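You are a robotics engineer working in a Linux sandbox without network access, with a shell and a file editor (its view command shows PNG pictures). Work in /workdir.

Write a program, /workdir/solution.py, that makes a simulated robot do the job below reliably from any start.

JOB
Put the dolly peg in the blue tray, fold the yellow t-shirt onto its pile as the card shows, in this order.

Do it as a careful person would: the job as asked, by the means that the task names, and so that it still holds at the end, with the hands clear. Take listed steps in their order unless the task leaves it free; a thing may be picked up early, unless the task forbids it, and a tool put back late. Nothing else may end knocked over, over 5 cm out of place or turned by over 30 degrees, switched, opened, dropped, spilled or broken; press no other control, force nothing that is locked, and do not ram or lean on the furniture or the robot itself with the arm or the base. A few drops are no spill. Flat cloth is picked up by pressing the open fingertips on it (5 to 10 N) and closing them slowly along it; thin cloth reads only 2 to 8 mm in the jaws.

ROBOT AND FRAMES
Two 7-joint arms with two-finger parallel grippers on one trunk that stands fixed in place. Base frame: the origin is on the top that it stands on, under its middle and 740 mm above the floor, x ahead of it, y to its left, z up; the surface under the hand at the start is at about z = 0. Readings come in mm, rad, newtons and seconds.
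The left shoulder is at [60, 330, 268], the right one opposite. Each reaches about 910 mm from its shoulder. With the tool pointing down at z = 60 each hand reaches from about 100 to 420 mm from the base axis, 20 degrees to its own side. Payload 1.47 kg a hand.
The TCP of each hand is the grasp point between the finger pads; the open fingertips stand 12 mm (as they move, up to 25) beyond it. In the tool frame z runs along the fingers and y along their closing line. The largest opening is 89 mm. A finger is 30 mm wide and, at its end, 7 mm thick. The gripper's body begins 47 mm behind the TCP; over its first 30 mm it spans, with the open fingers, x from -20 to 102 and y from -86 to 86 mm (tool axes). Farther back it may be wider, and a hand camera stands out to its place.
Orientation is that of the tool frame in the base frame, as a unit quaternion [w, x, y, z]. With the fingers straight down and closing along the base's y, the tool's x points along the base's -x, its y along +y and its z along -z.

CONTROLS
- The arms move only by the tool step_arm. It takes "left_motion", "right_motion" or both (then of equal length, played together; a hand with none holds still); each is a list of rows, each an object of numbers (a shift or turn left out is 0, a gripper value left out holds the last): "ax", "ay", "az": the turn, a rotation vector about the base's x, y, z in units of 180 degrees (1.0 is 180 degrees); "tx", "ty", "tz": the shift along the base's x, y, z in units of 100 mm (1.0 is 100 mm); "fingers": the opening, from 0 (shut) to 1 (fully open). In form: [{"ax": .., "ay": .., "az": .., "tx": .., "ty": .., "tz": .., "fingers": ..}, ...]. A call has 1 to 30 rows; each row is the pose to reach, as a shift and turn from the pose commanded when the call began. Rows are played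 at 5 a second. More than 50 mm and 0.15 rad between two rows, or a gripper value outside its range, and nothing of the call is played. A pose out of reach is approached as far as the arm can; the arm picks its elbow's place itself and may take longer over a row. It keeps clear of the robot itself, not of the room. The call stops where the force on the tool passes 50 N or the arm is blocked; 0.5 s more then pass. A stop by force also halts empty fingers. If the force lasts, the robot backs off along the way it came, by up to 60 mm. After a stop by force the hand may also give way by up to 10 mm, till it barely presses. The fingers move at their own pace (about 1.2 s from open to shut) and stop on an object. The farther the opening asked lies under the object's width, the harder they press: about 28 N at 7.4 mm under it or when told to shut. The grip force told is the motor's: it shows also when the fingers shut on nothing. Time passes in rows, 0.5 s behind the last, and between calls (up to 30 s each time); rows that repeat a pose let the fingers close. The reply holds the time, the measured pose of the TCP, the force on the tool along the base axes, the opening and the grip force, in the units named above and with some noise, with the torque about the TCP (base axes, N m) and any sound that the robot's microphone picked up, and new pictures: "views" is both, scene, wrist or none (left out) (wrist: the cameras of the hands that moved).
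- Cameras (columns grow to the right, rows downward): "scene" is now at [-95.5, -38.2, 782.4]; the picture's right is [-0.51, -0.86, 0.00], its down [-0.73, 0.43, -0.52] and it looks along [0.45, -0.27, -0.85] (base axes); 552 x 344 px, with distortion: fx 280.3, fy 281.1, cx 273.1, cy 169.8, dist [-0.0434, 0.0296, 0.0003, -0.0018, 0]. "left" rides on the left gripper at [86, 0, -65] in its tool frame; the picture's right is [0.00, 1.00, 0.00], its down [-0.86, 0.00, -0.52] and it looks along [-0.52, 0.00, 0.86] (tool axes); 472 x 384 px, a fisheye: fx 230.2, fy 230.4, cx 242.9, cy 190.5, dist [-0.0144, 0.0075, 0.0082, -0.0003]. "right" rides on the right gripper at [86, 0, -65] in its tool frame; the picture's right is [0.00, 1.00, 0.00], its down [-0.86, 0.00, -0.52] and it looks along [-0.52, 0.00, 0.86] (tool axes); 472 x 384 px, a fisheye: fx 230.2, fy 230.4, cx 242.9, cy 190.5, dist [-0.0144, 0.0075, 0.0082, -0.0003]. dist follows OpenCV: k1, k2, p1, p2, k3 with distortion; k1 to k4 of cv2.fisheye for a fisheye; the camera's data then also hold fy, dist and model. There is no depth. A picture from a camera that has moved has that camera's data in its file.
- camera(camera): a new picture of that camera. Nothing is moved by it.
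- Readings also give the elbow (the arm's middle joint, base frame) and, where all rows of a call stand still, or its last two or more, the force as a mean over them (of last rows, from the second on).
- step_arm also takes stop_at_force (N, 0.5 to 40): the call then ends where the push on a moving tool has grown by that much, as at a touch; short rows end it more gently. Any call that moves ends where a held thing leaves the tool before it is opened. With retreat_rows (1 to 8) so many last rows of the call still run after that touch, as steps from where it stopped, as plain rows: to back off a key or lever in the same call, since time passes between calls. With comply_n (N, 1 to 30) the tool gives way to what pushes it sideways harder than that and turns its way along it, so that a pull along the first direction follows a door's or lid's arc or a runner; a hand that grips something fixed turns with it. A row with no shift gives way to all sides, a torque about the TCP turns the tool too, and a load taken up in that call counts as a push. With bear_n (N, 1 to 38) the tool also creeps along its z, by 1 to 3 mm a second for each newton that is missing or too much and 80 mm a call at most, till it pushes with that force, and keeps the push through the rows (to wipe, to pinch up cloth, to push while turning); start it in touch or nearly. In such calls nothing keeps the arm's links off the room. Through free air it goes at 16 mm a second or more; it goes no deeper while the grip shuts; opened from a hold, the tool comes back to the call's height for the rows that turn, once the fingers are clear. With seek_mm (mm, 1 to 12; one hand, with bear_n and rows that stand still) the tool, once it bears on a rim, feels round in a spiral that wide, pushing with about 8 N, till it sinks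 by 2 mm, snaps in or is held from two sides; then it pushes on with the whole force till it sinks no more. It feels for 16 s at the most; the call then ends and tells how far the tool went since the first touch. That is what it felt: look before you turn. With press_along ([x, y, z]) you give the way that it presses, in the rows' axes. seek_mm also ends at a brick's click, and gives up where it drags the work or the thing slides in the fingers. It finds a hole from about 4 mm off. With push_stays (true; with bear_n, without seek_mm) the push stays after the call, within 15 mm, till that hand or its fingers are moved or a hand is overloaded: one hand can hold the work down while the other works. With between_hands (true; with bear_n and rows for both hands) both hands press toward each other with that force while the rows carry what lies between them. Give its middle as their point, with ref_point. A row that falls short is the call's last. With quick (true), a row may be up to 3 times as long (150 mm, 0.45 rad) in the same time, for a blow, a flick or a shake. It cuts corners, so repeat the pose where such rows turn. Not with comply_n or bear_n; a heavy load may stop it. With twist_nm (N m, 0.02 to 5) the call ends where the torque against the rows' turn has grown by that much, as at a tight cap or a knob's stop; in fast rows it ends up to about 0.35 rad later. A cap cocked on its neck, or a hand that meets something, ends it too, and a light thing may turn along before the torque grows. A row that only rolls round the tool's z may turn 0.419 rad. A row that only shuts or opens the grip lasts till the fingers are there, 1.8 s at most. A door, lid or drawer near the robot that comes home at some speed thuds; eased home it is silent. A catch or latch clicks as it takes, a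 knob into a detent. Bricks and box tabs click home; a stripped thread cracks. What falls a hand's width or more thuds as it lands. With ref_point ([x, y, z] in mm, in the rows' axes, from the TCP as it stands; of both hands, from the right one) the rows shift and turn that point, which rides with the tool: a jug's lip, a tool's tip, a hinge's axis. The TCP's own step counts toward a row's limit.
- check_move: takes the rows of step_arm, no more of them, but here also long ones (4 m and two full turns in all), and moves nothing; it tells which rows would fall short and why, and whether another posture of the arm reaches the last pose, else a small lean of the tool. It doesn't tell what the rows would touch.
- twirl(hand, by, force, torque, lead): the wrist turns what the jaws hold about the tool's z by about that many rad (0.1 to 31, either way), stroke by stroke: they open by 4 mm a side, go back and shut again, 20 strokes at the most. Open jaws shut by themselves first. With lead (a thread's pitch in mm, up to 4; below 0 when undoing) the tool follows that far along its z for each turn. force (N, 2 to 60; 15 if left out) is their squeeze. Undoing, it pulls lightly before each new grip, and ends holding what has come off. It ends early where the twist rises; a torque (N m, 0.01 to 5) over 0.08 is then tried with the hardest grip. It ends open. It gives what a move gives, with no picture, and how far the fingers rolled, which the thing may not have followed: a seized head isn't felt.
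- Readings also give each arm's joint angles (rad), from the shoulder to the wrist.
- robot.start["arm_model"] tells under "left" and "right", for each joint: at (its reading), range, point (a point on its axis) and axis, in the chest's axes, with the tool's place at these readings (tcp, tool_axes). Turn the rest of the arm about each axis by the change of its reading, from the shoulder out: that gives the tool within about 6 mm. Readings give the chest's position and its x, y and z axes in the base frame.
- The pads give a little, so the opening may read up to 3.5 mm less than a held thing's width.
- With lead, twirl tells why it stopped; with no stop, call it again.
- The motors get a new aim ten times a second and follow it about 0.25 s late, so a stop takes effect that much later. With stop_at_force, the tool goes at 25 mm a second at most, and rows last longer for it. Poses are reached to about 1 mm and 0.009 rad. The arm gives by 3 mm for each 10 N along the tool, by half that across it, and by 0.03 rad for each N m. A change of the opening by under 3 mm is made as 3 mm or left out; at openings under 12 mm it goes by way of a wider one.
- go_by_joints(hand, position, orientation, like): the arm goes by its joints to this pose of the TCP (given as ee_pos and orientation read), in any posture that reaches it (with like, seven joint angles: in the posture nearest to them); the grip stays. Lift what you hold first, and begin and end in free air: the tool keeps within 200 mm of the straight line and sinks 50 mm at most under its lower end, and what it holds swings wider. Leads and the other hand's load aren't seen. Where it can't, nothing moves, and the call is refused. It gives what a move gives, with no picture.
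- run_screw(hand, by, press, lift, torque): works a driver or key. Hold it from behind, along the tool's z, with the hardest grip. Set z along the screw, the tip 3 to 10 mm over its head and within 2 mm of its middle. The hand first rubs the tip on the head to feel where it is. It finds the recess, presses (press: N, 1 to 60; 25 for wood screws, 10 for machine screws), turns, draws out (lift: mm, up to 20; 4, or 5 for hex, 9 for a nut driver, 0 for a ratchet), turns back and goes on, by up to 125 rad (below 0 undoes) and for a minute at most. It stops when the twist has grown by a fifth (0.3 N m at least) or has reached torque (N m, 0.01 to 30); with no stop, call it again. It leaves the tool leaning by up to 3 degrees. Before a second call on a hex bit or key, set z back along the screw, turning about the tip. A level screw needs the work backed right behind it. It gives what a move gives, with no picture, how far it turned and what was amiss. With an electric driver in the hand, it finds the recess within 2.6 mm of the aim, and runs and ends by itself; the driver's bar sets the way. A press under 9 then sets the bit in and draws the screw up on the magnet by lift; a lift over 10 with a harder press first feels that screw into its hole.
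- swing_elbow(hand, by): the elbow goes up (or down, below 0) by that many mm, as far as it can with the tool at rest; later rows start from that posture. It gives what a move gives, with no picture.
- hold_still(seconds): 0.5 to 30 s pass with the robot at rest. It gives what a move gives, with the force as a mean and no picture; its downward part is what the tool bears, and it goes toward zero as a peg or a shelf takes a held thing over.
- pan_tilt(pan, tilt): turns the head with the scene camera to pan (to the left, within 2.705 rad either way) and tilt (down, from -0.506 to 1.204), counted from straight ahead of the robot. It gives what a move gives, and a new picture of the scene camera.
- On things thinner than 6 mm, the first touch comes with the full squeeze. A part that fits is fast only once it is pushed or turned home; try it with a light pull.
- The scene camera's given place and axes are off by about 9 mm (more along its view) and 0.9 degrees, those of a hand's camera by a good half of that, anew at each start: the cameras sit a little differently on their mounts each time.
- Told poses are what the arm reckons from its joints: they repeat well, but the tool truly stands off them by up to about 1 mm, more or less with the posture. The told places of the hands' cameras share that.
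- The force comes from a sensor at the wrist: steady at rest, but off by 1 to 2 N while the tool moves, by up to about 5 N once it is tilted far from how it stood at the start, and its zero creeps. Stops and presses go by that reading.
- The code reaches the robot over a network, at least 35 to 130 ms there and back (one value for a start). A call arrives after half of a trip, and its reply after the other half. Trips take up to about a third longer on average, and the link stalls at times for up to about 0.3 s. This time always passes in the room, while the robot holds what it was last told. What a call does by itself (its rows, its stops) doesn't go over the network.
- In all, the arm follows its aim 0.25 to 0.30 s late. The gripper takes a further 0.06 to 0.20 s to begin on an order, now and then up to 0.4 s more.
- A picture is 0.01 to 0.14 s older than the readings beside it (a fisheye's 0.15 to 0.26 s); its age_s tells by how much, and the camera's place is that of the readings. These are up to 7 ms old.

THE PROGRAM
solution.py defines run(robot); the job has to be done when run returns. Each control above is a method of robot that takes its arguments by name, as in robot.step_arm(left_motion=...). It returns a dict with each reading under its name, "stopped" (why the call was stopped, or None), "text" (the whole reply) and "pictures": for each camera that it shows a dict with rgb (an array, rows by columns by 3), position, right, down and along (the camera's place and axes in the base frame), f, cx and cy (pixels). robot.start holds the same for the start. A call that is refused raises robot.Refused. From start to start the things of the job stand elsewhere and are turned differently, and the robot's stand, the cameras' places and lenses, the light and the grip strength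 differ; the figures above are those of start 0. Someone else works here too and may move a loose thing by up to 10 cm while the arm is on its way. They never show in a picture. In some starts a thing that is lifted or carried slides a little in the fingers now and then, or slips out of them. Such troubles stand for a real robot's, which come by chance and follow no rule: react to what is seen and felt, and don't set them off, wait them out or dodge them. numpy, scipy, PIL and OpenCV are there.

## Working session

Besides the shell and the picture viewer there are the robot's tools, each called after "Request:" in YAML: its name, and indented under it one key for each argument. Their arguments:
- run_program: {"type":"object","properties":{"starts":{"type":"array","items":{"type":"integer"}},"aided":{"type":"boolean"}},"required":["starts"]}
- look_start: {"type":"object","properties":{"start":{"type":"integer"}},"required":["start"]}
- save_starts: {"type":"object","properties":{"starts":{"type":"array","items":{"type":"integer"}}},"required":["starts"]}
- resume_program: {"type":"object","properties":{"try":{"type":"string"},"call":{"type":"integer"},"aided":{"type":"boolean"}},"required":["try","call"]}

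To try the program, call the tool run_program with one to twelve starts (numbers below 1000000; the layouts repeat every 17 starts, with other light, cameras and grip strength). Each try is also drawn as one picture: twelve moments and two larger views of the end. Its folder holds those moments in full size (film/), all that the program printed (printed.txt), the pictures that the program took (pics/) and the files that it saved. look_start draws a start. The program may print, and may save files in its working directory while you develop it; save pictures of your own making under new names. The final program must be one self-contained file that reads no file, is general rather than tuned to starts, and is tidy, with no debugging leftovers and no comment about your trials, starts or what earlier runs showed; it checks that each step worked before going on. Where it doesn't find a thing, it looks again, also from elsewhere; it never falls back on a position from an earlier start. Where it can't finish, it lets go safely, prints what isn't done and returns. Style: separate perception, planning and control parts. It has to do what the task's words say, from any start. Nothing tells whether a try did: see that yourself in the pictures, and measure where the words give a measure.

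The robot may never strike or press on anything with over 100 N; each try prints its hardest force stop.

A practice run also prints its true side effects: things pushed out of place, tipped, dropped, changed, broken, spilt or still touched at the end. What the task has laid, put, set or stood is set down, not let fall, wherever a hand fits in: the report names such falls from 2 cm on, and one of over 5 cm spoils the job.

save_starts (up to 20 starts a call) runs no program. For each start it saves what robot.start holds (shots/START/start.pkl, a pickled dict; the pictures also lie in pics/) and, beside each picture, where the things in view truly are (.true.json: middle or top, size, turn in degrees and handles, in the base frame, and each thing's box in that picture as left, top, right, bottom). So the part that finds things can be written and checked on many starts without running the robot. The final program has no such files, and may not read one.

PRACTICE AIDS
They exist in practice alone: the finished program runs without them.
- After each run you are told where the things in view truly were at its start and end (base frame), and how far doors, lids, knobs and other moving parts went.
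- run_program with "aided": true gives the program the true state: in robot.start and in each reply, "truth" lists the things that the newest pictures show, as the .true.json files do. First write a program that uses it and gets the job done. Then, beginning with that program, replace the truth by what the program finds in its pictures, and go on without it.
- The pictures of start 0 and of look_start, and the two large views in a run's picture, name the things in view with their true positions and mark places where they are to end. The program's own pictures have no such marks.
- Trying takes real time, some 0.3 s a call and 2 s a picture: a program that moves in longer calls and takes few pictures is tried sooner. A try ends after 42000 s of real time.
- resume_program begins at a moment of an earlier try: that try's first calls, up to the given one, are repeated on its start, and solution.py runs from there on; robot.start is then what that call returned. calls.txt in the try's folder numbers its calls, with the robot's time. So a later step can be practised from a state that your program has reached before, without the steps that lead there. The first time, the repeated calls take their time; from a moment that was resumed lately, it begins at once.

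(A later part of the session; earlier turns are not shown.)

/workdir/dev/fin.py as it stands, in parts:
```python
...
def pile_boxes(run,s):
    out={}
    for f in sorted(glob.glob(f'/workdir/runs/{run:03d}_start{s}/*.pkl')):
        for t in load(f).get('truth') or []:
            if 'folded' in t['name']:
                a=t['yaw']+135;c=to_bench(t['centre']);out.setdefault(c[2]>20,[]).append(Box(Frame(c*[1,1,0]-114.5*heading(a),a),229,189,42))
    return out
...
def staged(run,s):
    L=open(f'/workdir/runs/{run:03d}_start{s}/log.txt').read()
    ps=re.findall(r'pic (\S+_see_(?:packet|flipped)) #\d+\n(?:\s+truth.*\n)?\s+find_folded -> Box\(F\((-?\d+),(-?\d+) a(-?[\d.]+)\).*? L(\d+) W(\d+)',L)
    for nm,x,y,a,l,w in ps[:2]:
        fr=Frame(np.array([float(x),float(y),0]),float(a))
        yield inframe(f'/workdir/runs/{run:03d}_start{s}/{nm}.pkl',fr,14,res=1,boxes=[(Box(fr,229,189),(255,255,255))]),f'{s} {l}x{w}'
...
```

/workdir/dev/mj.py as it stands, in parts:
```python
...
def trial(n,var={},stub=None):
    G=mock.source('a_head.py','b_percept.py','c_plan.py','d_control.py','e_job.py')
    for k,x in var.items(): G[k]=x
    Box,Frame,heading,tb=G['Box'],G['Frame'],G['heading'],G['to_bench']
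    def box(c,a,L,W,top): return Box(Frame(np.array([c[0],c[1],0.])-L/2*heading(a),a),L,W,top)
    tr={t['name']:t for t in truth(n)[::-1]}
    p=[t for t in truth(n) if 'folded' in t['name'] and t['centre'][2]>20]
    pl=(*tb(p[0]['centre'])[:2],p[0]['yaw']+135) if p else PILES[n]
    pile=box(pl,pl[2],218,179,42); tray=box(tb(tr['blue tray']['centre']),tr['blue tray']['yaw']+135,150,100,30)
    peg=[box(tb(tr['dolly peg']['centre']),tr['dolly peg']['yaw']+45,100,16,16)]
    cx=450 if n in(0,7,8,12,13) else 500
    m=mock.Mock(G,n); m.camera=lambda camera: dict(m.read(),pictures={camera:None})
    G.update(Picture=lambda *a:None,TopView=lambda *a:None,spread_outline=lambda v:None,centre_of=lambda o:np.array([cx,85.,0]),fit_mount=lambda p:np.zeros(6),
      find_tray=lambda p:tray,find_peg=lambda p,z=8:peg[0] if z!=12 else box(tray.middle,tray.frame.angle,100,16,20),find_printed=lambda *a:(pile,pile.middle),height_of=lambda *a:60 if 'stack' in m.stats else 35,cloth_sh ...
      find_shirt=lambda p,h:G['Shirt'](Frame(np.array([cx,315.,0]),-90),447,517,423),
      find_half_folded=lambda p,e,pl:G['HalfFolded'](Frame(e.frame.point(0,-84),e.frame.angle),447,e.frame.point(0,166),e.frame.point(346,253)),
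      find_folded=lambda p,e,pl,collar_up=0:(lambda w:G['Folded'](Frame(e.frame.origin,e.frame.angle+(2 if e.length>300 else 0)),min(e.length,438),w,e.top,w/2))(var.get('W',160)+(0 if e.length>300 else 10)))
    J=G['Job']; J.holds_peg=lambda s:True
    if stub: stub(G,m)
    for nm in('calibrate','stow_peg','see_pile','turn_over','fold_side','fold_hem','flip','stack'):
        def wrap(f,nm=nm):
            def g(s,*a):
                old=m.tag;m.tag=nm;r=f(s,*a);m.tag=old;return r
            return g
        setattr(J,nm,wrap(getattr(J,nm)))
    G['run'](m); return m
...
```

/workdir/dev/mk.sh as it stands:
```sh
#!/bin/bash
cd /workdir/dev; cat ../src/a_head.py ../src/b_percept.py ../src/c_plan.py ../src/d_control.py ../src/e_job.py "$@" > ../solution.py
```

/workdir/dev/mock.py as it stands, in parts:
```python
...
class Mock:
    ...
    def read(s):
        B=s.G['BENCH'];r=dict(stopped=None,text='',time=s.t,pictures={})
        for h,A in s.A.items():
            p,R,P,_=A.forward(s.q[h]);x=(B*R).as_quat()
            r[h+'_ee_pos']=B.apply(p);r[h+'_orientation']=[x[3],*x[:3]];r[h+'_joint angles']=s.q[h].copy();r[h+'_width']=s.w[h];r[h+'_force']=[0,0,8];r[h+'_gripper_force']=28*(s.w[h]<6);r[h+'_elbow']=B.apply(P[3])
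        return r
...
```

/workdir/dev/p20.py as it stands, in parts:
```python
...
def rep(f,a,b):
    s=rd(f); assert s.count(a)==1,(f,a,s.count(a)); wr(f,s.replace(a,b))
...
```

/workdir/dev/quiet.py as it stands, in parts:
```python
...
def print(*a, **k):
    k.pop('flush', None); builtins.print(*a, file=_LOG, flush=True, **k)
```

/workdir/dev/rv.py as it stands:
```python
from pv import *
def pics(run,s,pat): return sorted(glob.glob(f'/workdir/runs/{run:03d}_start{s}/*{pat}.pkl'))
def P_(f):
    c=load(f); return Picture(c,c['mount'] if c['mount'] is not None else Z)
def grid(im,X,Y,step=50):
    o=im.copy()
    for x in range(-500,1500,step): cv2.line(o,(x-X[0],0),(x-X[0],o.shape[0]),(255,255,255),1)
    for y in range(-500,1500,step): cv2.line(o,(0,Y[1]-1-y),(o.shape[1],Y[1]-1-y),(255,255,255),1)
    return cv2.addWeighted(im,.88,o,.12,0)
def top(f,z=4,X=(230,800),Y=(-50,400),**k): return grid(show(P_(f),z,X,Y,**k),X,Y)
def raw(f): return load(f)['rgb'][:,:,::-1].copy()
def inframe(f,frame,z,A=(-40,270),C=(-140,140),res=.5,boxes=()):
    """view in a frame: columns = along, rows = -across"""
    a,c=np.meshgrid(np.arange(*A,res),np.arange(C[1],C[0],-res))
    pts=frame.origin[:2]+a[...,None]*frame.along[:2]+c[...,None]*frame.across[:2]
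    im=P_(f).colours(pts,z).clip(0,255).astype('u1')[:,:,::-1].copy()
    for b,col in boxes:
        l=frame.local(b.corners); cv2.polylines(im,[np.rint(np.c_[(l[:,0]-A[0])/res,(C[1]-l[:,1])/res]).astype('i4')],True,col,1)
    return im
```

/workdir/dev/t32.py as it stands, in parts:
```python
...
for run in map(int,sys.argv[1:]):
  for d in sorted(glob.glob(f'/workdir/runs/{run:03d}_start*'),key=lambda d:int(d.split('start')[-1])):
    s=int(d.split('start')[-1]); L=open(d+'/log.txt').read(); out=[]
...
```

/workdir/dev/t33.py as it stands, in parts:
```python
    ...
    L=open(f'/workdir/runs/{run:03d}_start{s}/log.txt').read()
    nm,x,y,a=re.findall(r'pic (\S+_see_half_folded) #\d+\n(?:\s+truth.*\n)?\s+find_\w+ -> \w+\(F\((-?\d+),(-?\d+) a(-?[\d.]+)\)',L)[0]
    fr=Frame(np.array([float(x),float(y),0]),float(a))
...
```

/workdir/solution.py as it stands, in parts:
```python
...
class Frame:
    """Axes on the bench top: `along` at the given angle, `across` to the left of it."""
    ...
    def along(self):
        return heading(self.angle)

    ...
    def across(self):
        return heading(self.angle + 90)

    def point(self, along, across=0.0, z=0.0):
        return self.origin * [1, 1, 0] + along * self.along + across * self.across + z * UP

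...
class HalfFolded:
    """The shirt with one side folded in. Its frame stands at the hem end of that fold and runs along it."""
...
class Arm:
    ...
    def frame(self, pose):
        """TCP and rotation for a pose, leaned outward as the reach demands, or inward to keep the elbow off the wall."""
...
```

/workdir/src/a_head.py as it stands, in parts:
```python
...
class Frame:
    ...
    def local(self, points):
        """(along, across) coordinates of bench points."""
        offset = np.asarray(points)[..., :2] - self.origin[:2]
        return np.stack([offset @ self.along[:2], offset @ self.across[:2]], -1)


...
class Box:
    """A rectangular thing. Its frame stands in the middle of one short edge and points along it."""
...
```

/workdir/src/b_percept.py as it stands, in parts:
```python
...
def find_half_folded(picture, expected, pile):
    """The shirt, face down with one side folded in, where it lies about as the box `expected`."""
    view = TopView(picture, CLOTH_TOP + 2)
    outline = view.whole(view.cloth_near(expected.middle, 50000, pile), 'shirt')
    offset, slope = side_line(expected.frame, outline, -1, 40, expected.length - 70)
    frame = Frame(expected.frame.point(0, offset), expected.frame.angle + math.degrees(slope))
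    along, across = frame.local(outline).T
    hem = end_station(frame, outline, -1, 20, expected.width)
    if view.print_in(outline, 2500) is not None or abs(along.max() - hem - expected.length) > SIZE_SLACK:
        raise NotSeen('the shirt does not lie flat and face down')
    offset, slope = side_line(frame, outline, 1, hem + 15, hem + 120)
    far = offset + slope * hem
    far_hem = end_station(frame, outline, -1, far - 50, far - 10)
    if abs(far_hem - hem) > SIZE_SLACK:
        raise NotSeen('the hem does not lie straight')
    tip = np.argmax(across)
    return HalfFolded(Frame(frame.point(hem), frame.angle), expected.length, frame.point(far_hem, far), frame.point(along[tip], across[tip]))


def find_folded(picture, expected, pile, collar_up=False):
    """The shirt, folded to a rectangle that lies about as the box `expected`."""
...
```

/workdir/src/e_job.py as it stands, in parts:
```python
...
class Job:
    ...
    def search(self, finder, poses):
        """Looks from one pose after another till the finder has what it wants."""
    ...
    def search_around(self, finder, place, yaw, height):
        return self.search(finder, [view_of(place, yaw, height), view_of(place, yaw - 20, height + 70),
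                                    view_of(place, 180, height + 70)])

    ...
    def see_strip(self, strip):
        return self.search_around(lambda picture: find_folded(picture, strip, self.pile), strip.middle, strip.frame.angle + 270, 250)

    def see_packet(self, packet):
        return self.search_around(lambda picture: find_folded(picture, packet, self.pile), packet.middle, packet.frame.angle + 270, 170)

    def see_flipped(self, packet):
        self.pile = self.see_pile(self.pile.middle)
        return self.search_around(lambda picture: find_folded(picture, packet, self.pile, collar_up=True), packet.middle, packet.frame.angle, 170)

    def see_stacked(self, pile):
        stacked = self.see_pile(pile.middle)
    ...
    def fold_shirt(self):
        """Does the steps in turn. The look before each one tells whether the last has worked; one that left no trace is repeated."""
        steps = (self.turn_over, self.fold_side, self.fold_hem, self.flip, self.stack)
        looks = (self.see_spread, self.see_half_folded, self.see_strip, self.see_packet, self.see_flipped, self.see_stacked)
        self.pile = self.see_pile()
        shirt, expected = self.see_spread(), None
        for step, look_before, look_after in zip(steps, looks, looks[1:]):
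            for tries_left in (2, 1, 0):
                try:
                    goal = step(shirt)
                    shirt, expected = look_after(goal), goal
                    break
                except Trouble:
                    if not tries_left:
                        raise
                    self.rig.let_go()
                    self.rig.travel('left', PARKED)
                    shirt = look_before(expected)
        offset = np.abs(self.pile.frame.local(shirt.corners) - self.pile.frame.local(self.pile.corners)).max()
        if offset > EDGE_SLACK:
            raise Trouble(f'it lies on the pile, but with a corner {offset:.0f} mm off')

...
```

```bash
cd /workdir/dev; export PYTHONPATH=.:$PYTHONPATH; cat > p32.py <<'EOF'
from p20 import *
rep('b_percept.py',"""    tip = np.argmax(across)
    return HalfFolded(Frame(frame.point(hem), frame.angle), expected.length, frame.point(far_hem, far), frame.point(along[tip], across[tip]))
""","""    tip = frame.point(along[np.argmax(across)], across.max())
    return HalfFolded(Frame(frame.point(hem), frame.angle), expected.length, frame.point(far_hem, far), tip)
""")
rep('e_job.py',"""        return self.search_around(lambda picture: find_folded(picture, strip, self.pile), strip.middle, strip.frame.angle + 270, 250)
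""","""        return self.search_around(lambda picture: find_folded(picture, strip, self.pile),
                                  strip.middle, strip.frame.angle + 270, 250)
""")
rep('e_job.py',"""        return self.search_around(lambda picture: find_folded(picture, packet, self.pile), packet.middle, packet.frame.angle + 270, 170)
""","""        return self.search_around(lambda picture: find_folded(picture, packet, self.pile),
                                  packet.middle, packet.frame.angle + 270, 170)
""")
rep('e_job.py',"""        return self.search_around(lambda picture: find_folded(picture, packet, self.pile, collar_up=True), packet.middle, packet.frame.angle, 170)
""","""        return self.search_around(lambda picture: find_folded(picture, packet, self.pile, collar_up=True),
                                  packet.middle, packet.frame.angle, 170)
""")
rep('e_job.py','''"""Does the steps in turn. The look before each one tells whether the last has worked; one that left no trace is repeated."""''',
'''"""Does the steps in turn. A look after each one tells whether it has worked; one that left no trace is repeated."""''')
EOF
python p32.py; ./mk.sh; python mj.py 0 6 | tail -3; awk 'length>130{print FILENAME": "FNR": "length}' ../solution.py; md5sum ../solution.py
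```

```text
fold_hem   gap=48(6) elbY=-222(0) col=149(0) card=116(0) llim=89(6) llean=-26(0) rlim=20(0) rlean=-22(0) err=-0(6) t=143(0)
flip       gap=48(0) elbY=-307(6) col=116(6) card=89(6) llim=27(6) llean=-25(0) rlim=3(0) rlean=-15(6) err=-0(0) t=177(0)
stack      gap=330(0) elbY=-158(6) col=337(6) card=64(0) llim=112(0) llean=-0(6) rlim=88(6) rlean=-27(6) err=-0(0) t=232(0)
../solution.py: 839: 131
994f5b471dfb921b18a6665354b7e93b  ../solution.py
```

```bash
cd /workdir/dev; export PYTHONPATH=.:$PYTHONPATH; head -20 pv.py; cat > t40.py <<'EOF'
from fin import *
for run in (28,29,30):
  for d in sorted(glob.glob(f'/workdir/runs/{run:03d}_start*')):
    s=int(d.split('start')[-1]); L=open(d+'/log.txt').read()
    m=re.search(r'== see_half_folded Box\(F\((-?\d+),(-?\d+) a(-?[\d.]+)\).*? L(\d+) W(\d+)',L)
    x,y,a,l,w=map(float,m.groups()); exp=Box(Frame(np.array([x,y,0]),a),l,w,6)
    pile=pile_boxes(run,s)[True][0]
    try:
        h=find_half_folded(P_(pics(run,s,'_see_half_folded')[0]),exp,pile)
        print(run,s,h.frame.local(h.hem_corner).round(),h.frame.local(h.sleeve_tip).round(), w)
    except Exception as e: print(run,s,repr(e))
EOF
python t40.py
```

```text
from viz import *
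import mock
G=mock.source('a_head.py','b_percept.py'); globals().update({k:v for k,v in G.items() if not k.startswith('__')})
Z=np.zeros(6)
def B(b): return b if isinstance(b,str) else '%s a%.1f L%.0f W%.0f'%(b.middle[:2].round(),b.frame.angle%360,b.length,b.width)
def tryit(f):
    try: return f()
    except Trouble as e: return str(e)
def show(pic,z,X=(-50,1200),Y=(-250,450),masks=None,polys=(),pts=()):
    grid=np.stack(np.meshgrid(*map(np.arange,MAP_SIZE)),-1)+MAP_ORIGIN
    im=pic.colours(grid,z).clip(0,255).astype('u1')[:,:,::-1].copy()
    for m,c in masks or []:
        cv2.drawContours(im,cv2.findContours(m.astype('u1'),cv2.RETR_LIST,cv2.CHAIN_APPROX_NONE)[0],-1,c,1)
    for p in polys: cv2.polylines(im,[np.rint(np.asarray(p)[:,:2]-MAP_ORIGIN).astype('i4')],True,(255,0,255),1)
    for p in pts: cv2.circle(im,tuple(int(v) for v in np.rint(np.asarray(p)[:2]-MAP_ORIGIN)),4,(0,0,255),1)
    return im[Y[0]+250:Y[1]+250,X[0]+50:X[1]+50][::-1].copy()
28 21 [ -9. 234.] [320. 336.] 184.0
28 22 [ -3. 246.] [326. 345.] 185.0
28 25 [ -4. 240.] [327. 344.] 185.0
28 31 [ -4. 246.] [326. 343.] 184.0
28 33 [ -4. 239.] [328. 341.] 184.0
28 34 [ -3. 249.] [330. 347.] 183.0
28 35 [  0. 253.] [335. 344.] 184.0
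28 36 [ -5. 231.] [320. 342.] 185.0
28 37 [ -4. 239.] [329. 341.] 184.0
28 40 [ -6. 240.] [318. 335.] 184.0
28 41 [ -9. 243.] [321. 345.] 184.0
28 44 [ -5. 249.] [328. 344.] 184.0
29 38 [ -7. 246.] [315. 333.] 184.0
29 39 [ -2. 252.] [327. 345.] 185.0
29 42 [ -4. 241.] [329. 342.] 184.0
29 43 [ -5. 239.] [319. 341.] 183.0
29 45 [  1. 248.] [328. 341.] 185.0
29 46 [ -5. 245.] [326. 345.] 185.0
29 47 [-11. 232.] [320. 342.] 184.0
29 48 [ -4. 247.] [326. 344.] 184.0
29 49 [ -5. 245.] [324. 345.] 184.0
29 53 [ -2. 245.] [323. 338.] 184.0
29 57 [ -7. 234.] [325. 342.] 184.0
29 61 [ -5. 239.] [323. 341.] 183.0
30 50 [ -6. 227.] [322. 335.] 172.0
30 51 [-12. 227.] [321. 337.] 172.0
30 52 [ -6. 233.] [325. 337.] 172.0
30 54 [ -4. 232.] [323. 335.] 172.0
30 55 NotSeen('the hem does not lie straight')
30 56 [ -3. 241.] [335. 337.] 173.0
30 58 [ -5. 232.] [328. 338.] 173.0
30 59 [ -5. 231.] [325. 338.] 173.0
30 60 [ -8. 234.] [326. 339.] 172.0
30 65 [ -7. 229.] [325. 337.] 173.0
30 74 [ -4. 234.] [321. 339.] 173.0
30 78 [-10. 230.] [321. 338.] 172.0
```

Request:
run_program:
  starts: [62,63,64,66,67,68,69,70,71,72,73,75]

```text
start 62: the program ran to its end; ended at 284 s after 215 calls; force stops 0; side effects: none; picture: runs/031_start62/film.png
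truly, at the start (base frame, mm): dolly peg middle [641.0, -484.0, 8.0], turned -136.0 degrees; dolly tray top [181.0, -54.0, 4.0], turned 126.0 degrees; yellow t-shirt middle [413.0, -294.0, 2.0], its own corners (two of the hem, then the upper outer ends) [[694.0, -248.0, 2.0], [459.0, -13.0, 2.0], [153.0, -197.0, 3.0], [510.0, -554.0, 3.0]], the middle of its top edge [269.0, -438.0, 2.0], 100% lying open; folding card middle [459.0, -747.0, 133.0], turned 133.0 degrees; blue tray middle [181.0, -54.0, 15.0], turned 126.0 degrees
truly, at the end (base frame, mm): dolly peg middle [179.0, -58.0, 12.0], turned -147.0 degrees; dolly tray top [181.0, -54.0, 4.0], turned 126.0 degrees; yellow t-shirt middle [744.0, -605.0, 54.0], its own corners (two of the hem, then the upper outer ends) [[728.0, -717.0, 43.0], [642.0, -661.0, 46.0], [816.0, -659.0, 46.0], [669.0, -612.0, 55.0]], the middle of its top edge [652.0, -680.0, 45.0], 25% lying open; folded yellow t-shirt middle [733.0, -619.0, 31.0], turned 143.0 degrees; folded yellow t-shirt middle [739.0, -625.0, 10.0], turned 141.0 degrees; folding card middle [459.0, -747.0, 133.0], turned 133.0 degrees

start 63: the program ran to its end; ended at 281 s after 191 calls; force stops 0; side effects: none; picture: runs/031_start63/film.png
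truly, at the start (base frame, mm): dolly peg middle [639.0, -313.0, 8.0], turned -111.0 degrees; dolly tray top [217.0, 12.0, 4.0], turned 113.0 degrees; yellow t-shirt middle [377.0, -259.0, 2.0], its own corners (two of the hem, then the upper outer ends) [[659.0, -213.0, 2.0], [424.0, 22.0, 2.0], [118.0, -162.0, 3.0], [475.0, -519.0, 3.0]], the middle of its top edge [234.0, -402.0, 2.0], 100% lying open; folding card middle [316.0, -659.0, 133.0], turned 134.0 degrees; blue tray middle [217.0, 12.0, 15.0], turned 113.0 degrees
truly, at the end (base frame, mm): dolly peg middle [214.0, 10.0, 12.0], turned -157.0 degrees; dolly tray top [217.0, 12.0, 4.0], turned 113.0 degrees; yellow t-shirt middle [700.0, -556.0, 54.0], its own corners (two of the hem, then the upper outer ends) [[727.0, -686.0, 45.0], [605.0, -608.0, 45.0], [752.0, -608.0, 50.0], [622.0, -562.0, 57.0]], the middle of its top edge [638.0, -656.0, 43.0], 28% lying open; folded yellow t-shirt middle [698.0, -562.0, 31.0], turned 147.0 degrees; folded yellow t-shirt middle [705.0, -568.0, 10.0], turned 144.0 degrees; folding card middle [316.0, -659.0, 133.0], turned 134.0 degrees; blue tray middle [217.0, 12.0, 15.0], turned 113.0 degrees

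start 64: the program ran to its end; ended at 272 s after 191 calls; force stops 0; side effects: none; picture: runs/031_start64/film.png
truly, at the start (base frame, mm): dolly peg middle [600.0, -334.0, 8.0], turned -145.0 degrees; dolly tray top [236.0, 24.0, 4.0], turned 117.0 degrees; yellow t-shirt middle [377.0, -259.0, 2.0], its own corners (two of the hem, then the upper outer ends) [[659.0, -213.0, 2.0], [424.0, 22.0, 2.0], [118.0, -162.0, 3.0], [475.0, -519.0, 3.0]], the middle of its top edge [234.0, -402.0, 2.0], 100% lying open; folding card middle [370.0, -722.0, 133.0], turned 133.0 degrees; blue tray middle [236.0, 24.0, 15.0], turned 117.0 degrees; folded yellow t-shirt middle [708.0, -550.0, 31.0], turned 103.0 degrees; folded yellow t-shirt middle [715.0, -554.0, 10.0], turned 100.0 degrees
truly, at the end (base frame, mm): dolly peg middle [234.0, 22.0, 12.0], turned -153.0 degrees; dolly tray top [236.0, 24.0, 4.0], turned 117.0 degrees; yellow t-shirt middle [722.0, -546.0, 53.0], its own corners (two of the hem, then the upper outer ends) [[650.0, -674.0, 52.0], [617.0, -525.0, 47.0], [734.0, -616.0, 50.0], [668.0, -495.0, 55.0]], the middle of its top edge [605.0, -561.0, 43.0], 29% lying open; folded yellow t-shirt middle [708.0, -550.0, 31.0], turned 103.0 degrees; folded yellow t-shirt middle [715.0, -554.0, 10.0], turned 100.0 degrees; folding card middle [370.0, -722.0, 133.0], turned 133.0 degrees; blue tray middle [236.0, 24.0, 15.0], turned 117.0 degrees

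start 66: the program ran to its end; ended at 286 s after 204 calls; force stops 0; side effects: none; picture: runs/031_start66/film.png
truly, at the start (base frame, mm): dolly peg middle [670.0, -335.0, 8.0], turned -120.0 degrees; dolly tray top [212.0, -24.0, 4.0], turned 150.0 degrees; yellow t-shirt middle [413.0, -294.0, 2.0], its own corners (two of the hem, then the upper outer ends) [[694.0, -248.0, 2.0], [459.0, -13.0, 2.0], [153.0, -197.0, 3.0], [510.0, -554.0, 3.0]], the middle of its top edge [269.0, -438.0, 2.0], 100% lying open; blue tray middle [212.0, -24.0, 15.0], turned 150.0 degrees; folding card middle [414.0, -779.0, 133.0], turned 130.0 degrees
truly, at the end (base frame, mm): dolly peg middle [210.0, -27.0, 12.0], turned -120.0 degrees; dolly tray top [212.0, -24.0, 4.0], turned 150.0 degrees; yellow t-shirt middle [714.0, -621.0, 55.0], its own corners (two of the hem, then the upper outer ends) [[664.0, -738.0, 42.0], [604.0, -614.0, 47.0], [734.0, -667.0, 50.0], [643.0, -580.0, 59.0]], the middle of its top edge [601.0, -659.0, 43.0], 27% lying open; folded yellow t-shirt middle [700.0, -620.0, 31.0], turned 114.0 degrees; folded yellow t-shirt middle [707.0, -624.0, 10.0], turned 112.0 degrees; folding card middle [414.0, -779.0, 133.0], turned 130.0 degrees; blue tray middle [212.0, -24.0, 15.0], turned 150.0 degrees

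start 67: the program ran to its end; ended at 276 s after 191 calls; force stops 0; side effects: none; picture: runs/031_start67/film.png
truly, at the start (base frame, mm): dolly peg middle [600.0, -433.0, 8.0], turned 178.0 degrees; dolly tray top [200.0, -55.0, 4.0], turned 128.0 degrees; yellow t-shirt middle [413.0, -294.0, 2.0], its own corners (two of the hem, then the upper outer ends) [[694.0, -248.0, 2.0], [459.0, -13.0, 2.0], [153.0, -197.0, 3.0], [510.0, -554.0, 3.0]], the middle of its top edge [269.0, -438.0, 2.0], 100% lying open; folding card middle [378.0, -759.0, 133.0], turned 135.0 degrees; blue tray middle [200.0, -55.0, 15.0], turned 128.0 degrees
truly, at the end (base frame, mm): dolly peg middle [199.0, -59.0, 12.0], turned -143.0 degrees; dolly tray top [200.0, -55.0, 4.0], turned 128.0 degrees; yellow t-shirt middle [811.0, -557.0, 54.0], its own corners (two of the hem, then the upper outer ends) [[787.0, -680.0, 45.0], [716.0, -601.0, 46.0], [832.0, -616.0, 50.0], [733.0, -537.0, 63.0]], the middle of its top edge [720.0, -627.0, 43.0], 27% lying open; folded yellow t-shirt middle [804.0, -559.0, 31.0], turned 132.0 degrees; folded yellow t-shirt middle [806.0, -559.0, 10.0], turned 130.0 degrees

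start 68: the program ran to its end; ended at 270 s after 192 calls; force stops 0; side effects: none; picture: runs/031_start68/film.png
truly, at the start (base frame, mm): dolly peg middle [642.0, -356.0, 8.0], turned -111.0 degrees; dolly tray top [206.0, 18.0, 4.0], turned 109.0 degrees; yellow t-shirt middle [377.0, -259.0, 2.0], its own corners (two of the hem, then the upper outer ends) [[659.0, -213.0, 2.0], [424.0, 22.0, 2.0], [118.0, -162.0, 3.0], [475.0, -519.0, 3.0]], the middle of its top edge [234.0, -402.0, 2.0], 100% lying open; folding card middle [363.0, -704.0, 133.0], turned 128.0 degrees; blue tray middle [206.0, 18.0, 15.0], turned 109.0 degrees; folded yellow t-shirt middle [725.0, -537.0, 31.0], turned 108.0 degrees
truly, at the end (base frame, mm): dolly peg middle [202.0, 15.0, 12.0], turned -161.0 degrees; dolly tray top [206.0, 18.0, 4.0], turned 109.0 degrees; yellow t-shirt middle [741.0, -537.0, 55.0], its own corners (two of the hem, then the upper outer ends) [[661.0, -630.0, 43.0], [633.0, -534.0, 46.0], [764.0, -601.0, 51.0], [674.0, -486.0, 60.0]], the middle of its top edge [628.0, -549.0, 45.0], 26% lying open; folded yellow t-shirt middle [725.0, -537.0, 31.0], turned 108.0 degrees; folded yellow t-shirt middle [733.0, -542.0, 10.0], turned 106.0 degrees; folding card middle [363.0, -704.0, 133.0], turned 128.0 degrees; blue tray middle [206.0, 18.0, 15.0], turned 109.0 degrees

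start 69: the program ran to its end; ended at 318 s after 214 calls; force stops 0; side effects: none; picture: runs/031_start69/film.png
truly, at the start (base frame, mm): dolly peg middle [668.0, -345.0, 8.0], turned 178.0 degrees; dolly tray top [348.0, -30.0, 4.0], turned 130.0 degrees; yellow t-shirt middle [413.0, -294.0, 2.0], its own corners (two of the hem, then the upper outer ends) [[694.0, -248.0, 2.0], [459.0, -13.0, 2.0], [153.0, -197.0, 3.0], [510.0, -554.0, 3.0]], the middle of its top edge [269.0, -438.0, 2.0], 100% lying open; folding card middle [314.0, -692.0, 133.0], turned 138.0 degrees; blue tray middle [348.0, -30.0, 15.0], turned 130.0 degrees; folded yellow t-shirt middle [725.0, -583.0, 31.0], turned 122.0 degrees; folded yellow t-shirt middle [727.0, -583.0, 10.0], turned 119.0 degrees
truly, at the end (base frame, mm): dolly peg middle [346.0, -33.0, 12.0], turned -139.0 degrees; dolly tray top [348.0, -30.0, 4.0], turned 130.0 degrees; yellow t-shirt middle [707.0, -530.0, 45.0], its own corners (two of the hem, then the upper outer ends) [[554.0, -477.0, 2.0], [603.0, -411.0, 9.0], [672.0, -567.0, 49.0], [674.0, -567.0, 58.0]], the middle of its top edge [655.0, -638.0, 43.0], 36% lying open; folded yellow t-shirt middle [725.0, -583.0, 31.0], turned 122.0 degrees; folded yellow t-shirt middle [727.0, -583.0, 10.0], turned 119.0 degrees; blue tray middle [348.0, -30.0, 15.0], turned 130.0 degrees; folding card middle [314.0, -692.0, 133.0], turned 138.0 degrees
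Not done: folding the yellow t-shirt onto its pile (it lies on the pile, but with a corner 137 mm off).

start 70: the program ran to its end; ended at 270 s after 194 calls; force stops 0; side effects: none; picture: runs/031_start70/film.png
truly, at the start (base frame, mm): dolly peg middle [711.0, -318.0, 8.0], turned -131.0 degrees; dolly tray top [211.0, -72.0, 4.0], turned 130.0 degrees; yellow t-shirt middle [413.0, -294.0, 2.0], its own corners (two of the hem, then the upper outer ends) [[694.0, -248.0, 2.0], [459.0, -13.0, 2.0], [153.0, -197.0, 3.0], [510.0, -554.0, 3.0]], the middle of its top edge [269.0, -438.0, 2.0], 100% lying open; blue tray middle [211.0, -72.0, 15.0], turned 130.0 degrees; folding card middle [452.0, -780.0, 133.0], turned 129.0 degrees; folded yellow t-shirt middle [687.0, -603.0, 31.0], turned 130.0 degrees
truly, at the end (base frame, mm): dolly peg middle [209.0, -76.0, 12.0], turned -140.0 degrees; dolly tray top [211.0, -72.0, 4.0], turned 130.0 degrees; yellow t-shirt middle [704.0, -595.0, 54.0], its own corners (two of the hem, then the upper outer ends) [[645.0, -679.0, 51.0], [594.0, -608.0, 46.0], [737.0, -659.0, 51.0], [639.0, -568.0, 56.0]], the middle of its top edge [618.0, -679.0, 43.0], 28% lying open; folded yellow t-shirt middle [687.0, -603.0, 31.0], turned 130.0 degrees; folded yellow t-shirt middle [687.0, -601.0, 10.0], turned 127.0 degrees; folding card middle [452.0, -780.0, 133.0], turned 129.0 degrees

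start 71: the program ran to its end; ended at 293 s after 202 calls; force stops 0; side effects: none; picture: runs/031_start71/film.png
truly, at the start (base frame, mm): dolly peg middle [622.0, -398.0, 8.0], turned -128.0 degrees; dolly tray top [297.0, 28.0, 4.0], turned 142.0 degrees; yellow t-shirt middle [413.0, -294.0, 2.0], its own corners (two of the hem, then the upper outer ends) [[694.0, -248.0, 2.0], [459.0, -13.0, 2.0], [153.0, -197.0, 3.0], [510.0, -554.0, 3.0]], the middle of its top edge [269.0, -438.0, 2.0], 100% lying open; blue tray middle [297.0, 28.0, 15.0], turned 142.0 degrees; folding card middle [478.0, -796.0, 133.0], turned 123.0 degrees
truly, at the end (base frame, mm): dolly peg middle [295.0, 23.0, 12.0], turned -128.0 degrees; dolly tray top [297.0, 28.0, 4.0], turned 142.0 degrees; yellow t-shirt middle [736.0, -545.0, 54.0], its own corners (two of the hem, then the upper outer ends) [[726.0, -683.0, 42.0], [643.0, -596.0, 46.0], [754.0, -600.0, 53.0], [661.0, -519.0, 57.0]], the middle of its top edge [639.0, -612.0, 43.0], 27% lying open; folded yellow t-shirt middle [735.0, -554.0, 31.0], turned 130.0 degrees; folded yellow t-shirt middle [735.0, -552.0, 10.0], turned 127.0 degrees; blue tray middle [297.0, 28.0, 15.0], turned 142.0 degrees; folding card middle [478.0, -796.0, 133.0], turned 123.0 degrees

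start 72: the program ran to its end; ended at 278 s after 193 calls; force stops 0; side effects: none; picture: runs/031_start72/film.png
truly, at the start (base frame, mm): dolly peg middle [665.0, -393.0, 8.0], turned -126.0 degrees; dolly tray top [212.0, -28.0, 4.0], turned 141.0 degrees; yellow t-shirt middle [413.0, -294.0, 2.0], its own corners (two of the hem, then the upper outer ends) [[694.0, -248.0, 2.0], [459.0, -13.0, 2.0], [153.0, -197.0, 3.0], [510.0, -554.0, 3.0]], the middle of its top edge [269.0, -438.0, 2.0], 100% lying open; blue tray middle [212.0, -28.0, 15.0], turned 141.0 degrees; folding card middle [465.0, -758.0, 133.0], turned 134.0 degrees
truly, at the end (base frame, mm): dolly peg middle [211.0, -31.0, 12.0], turned -129.0 degrees; dolly tray top [212.0, -28.0, 4.0], turned 141.0 degrees; yellow t-shirt middle [808.0, -508.0, 55.0], its own corners (two of the hem, then the upper outer ends) [[760.0, -617.0, 45.0], [703.0, -563.0, 46.0], [846.0, -557.0, 53.0], [734.0, -483.0, 63.0]], the middle of its top edge [730.0, -586.0, 44.0], 24% lying open; folded yellow t-shirt middle [797.0, -512.0, 31.0], turned 135.0 degrees; folded yellow t-shirt middle [800.0, -513.0, 10.0], turned 133.0 degrees; folding card middle [465.0, -758.0, 133.0], turned 134.0 degrees; blue tray middle [212.0, -28.0, 15.0], turned 141.0 degrees

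start 73: the program ran to its end; ended at 274 s after 195 calls; force stops 0; side effects: none; picture: runs/031_start73/film.png
truly, at the start (base frame, mm): dolly peg middle [650.0, -437.0, 8.0], turned -120.0 degrees; dolly tray top [205.0, -67.0, 4.0], turned 133.0 degrees; yellow t-shirt middle [413.0, -294.0, 2.0], its own corners (two of the hem, then the upper outer ends) [[694.0, -248.0, 2.0], [459.0, -13.0, 2.0], [153.0, -197.0, 3.0], [510.0, -554.0, 3.0]], the middle of its top edge [269.0, -438.0, 2.0], 100% lying open; folding card middle [341.0, -692.0, 133.0], turned 134.0 degrees; blue tray middle [205.0, -67.0, 15.0], turned 133.0 degrees
truly, at the end (base frame, mm): dolly peg middle [203.0, -71.0, 12.0], turned -137.0 degrees; dolly tray top [205.0, -67.0, 4.0], turned 133.0 degrees; yellow t-shirt middle [768.0, -543.0, 53.0], its own corners (two of the hem, then the upper outer ends) [[750.0, -652.0, 43.0], [658.0, -595.0, 46.0], [807.0, -590.0, 50.0], [692.0, -556.0, 56.0]], the middle of its top edge [708.0, -638.0, 43.0], 27% lying open; folded yellow t-shirt middle [760.0, -553.0, 31.0], turned 152.0 degrees; folded yellow t-shirt middle [767.0, -557.0, 10.0], turned 149.0 degrees; folding card middle [341.0, -692.0, 133.0], turned 134.0 degrees

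start 75: the program ran to its end; ended at 285 s after 193 calls; force stops 0; side effects: none; picture: runs/031_start75/film.png
truly, at the start (base frame, mm): dolly peg middle [662.0, -328.0, 8.0], turned -173.0 degrees; dolly tray top [266.0, 59.0, 4.0], turned 153.0 degrees; yellow t-shirt middle [377.0, -259.0, 2.0], its own corners (two of the hem, then the upper outer ends) [[659.0, -213.0, 2.0], [424.0, 22.0, 2.0], [118.0, -162.0, 3.0], [475.0, -519.0, 3.0]], the middle of its top edge [234.0, -402.0, 2.0], 100% lying open; blue tray middle [266.0, 59.0, 15.0], turned 153.0 degrees; folding card middle [360.0, -714.0, 133.0], turned 143.0 degrees; folded yellow t-shirt middle [746.0, -534.0, 31.0], turned 161.0 degrees
truly, at the end (base frame, mm): dolly peg middle [266.0, 55.0, 12.0], turned -118.0 degrees; dolly tray top [266.0, 59.0, 4.0], turned 153.0 degrees; yellow t-shirt middle [751.0, -517.0, 54.0], its own corners (two of the hem, then the upper outer ends) [[777.0, -621.0, 43.0], [680.0, -584.0, 45.0], [802.0, -570.0, 50.0], [675.0, -547.0, 65.0]], the middle of its top edge [701.0, -628.0, 43.0], 28% lying open; folded yellow t-shirt middle [746.0, -534.0, 31.0], turned 161.0 degrees; folded yellow t-shirt middle [748.0, -531.0, 10.0], turned 159.0 degrees; blue tray middle [266.0, 59.0, 15.0], turned 153.0 degrees; folding card middle [360.0, -714.0, 133.0], turned 143.0 degrees
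```

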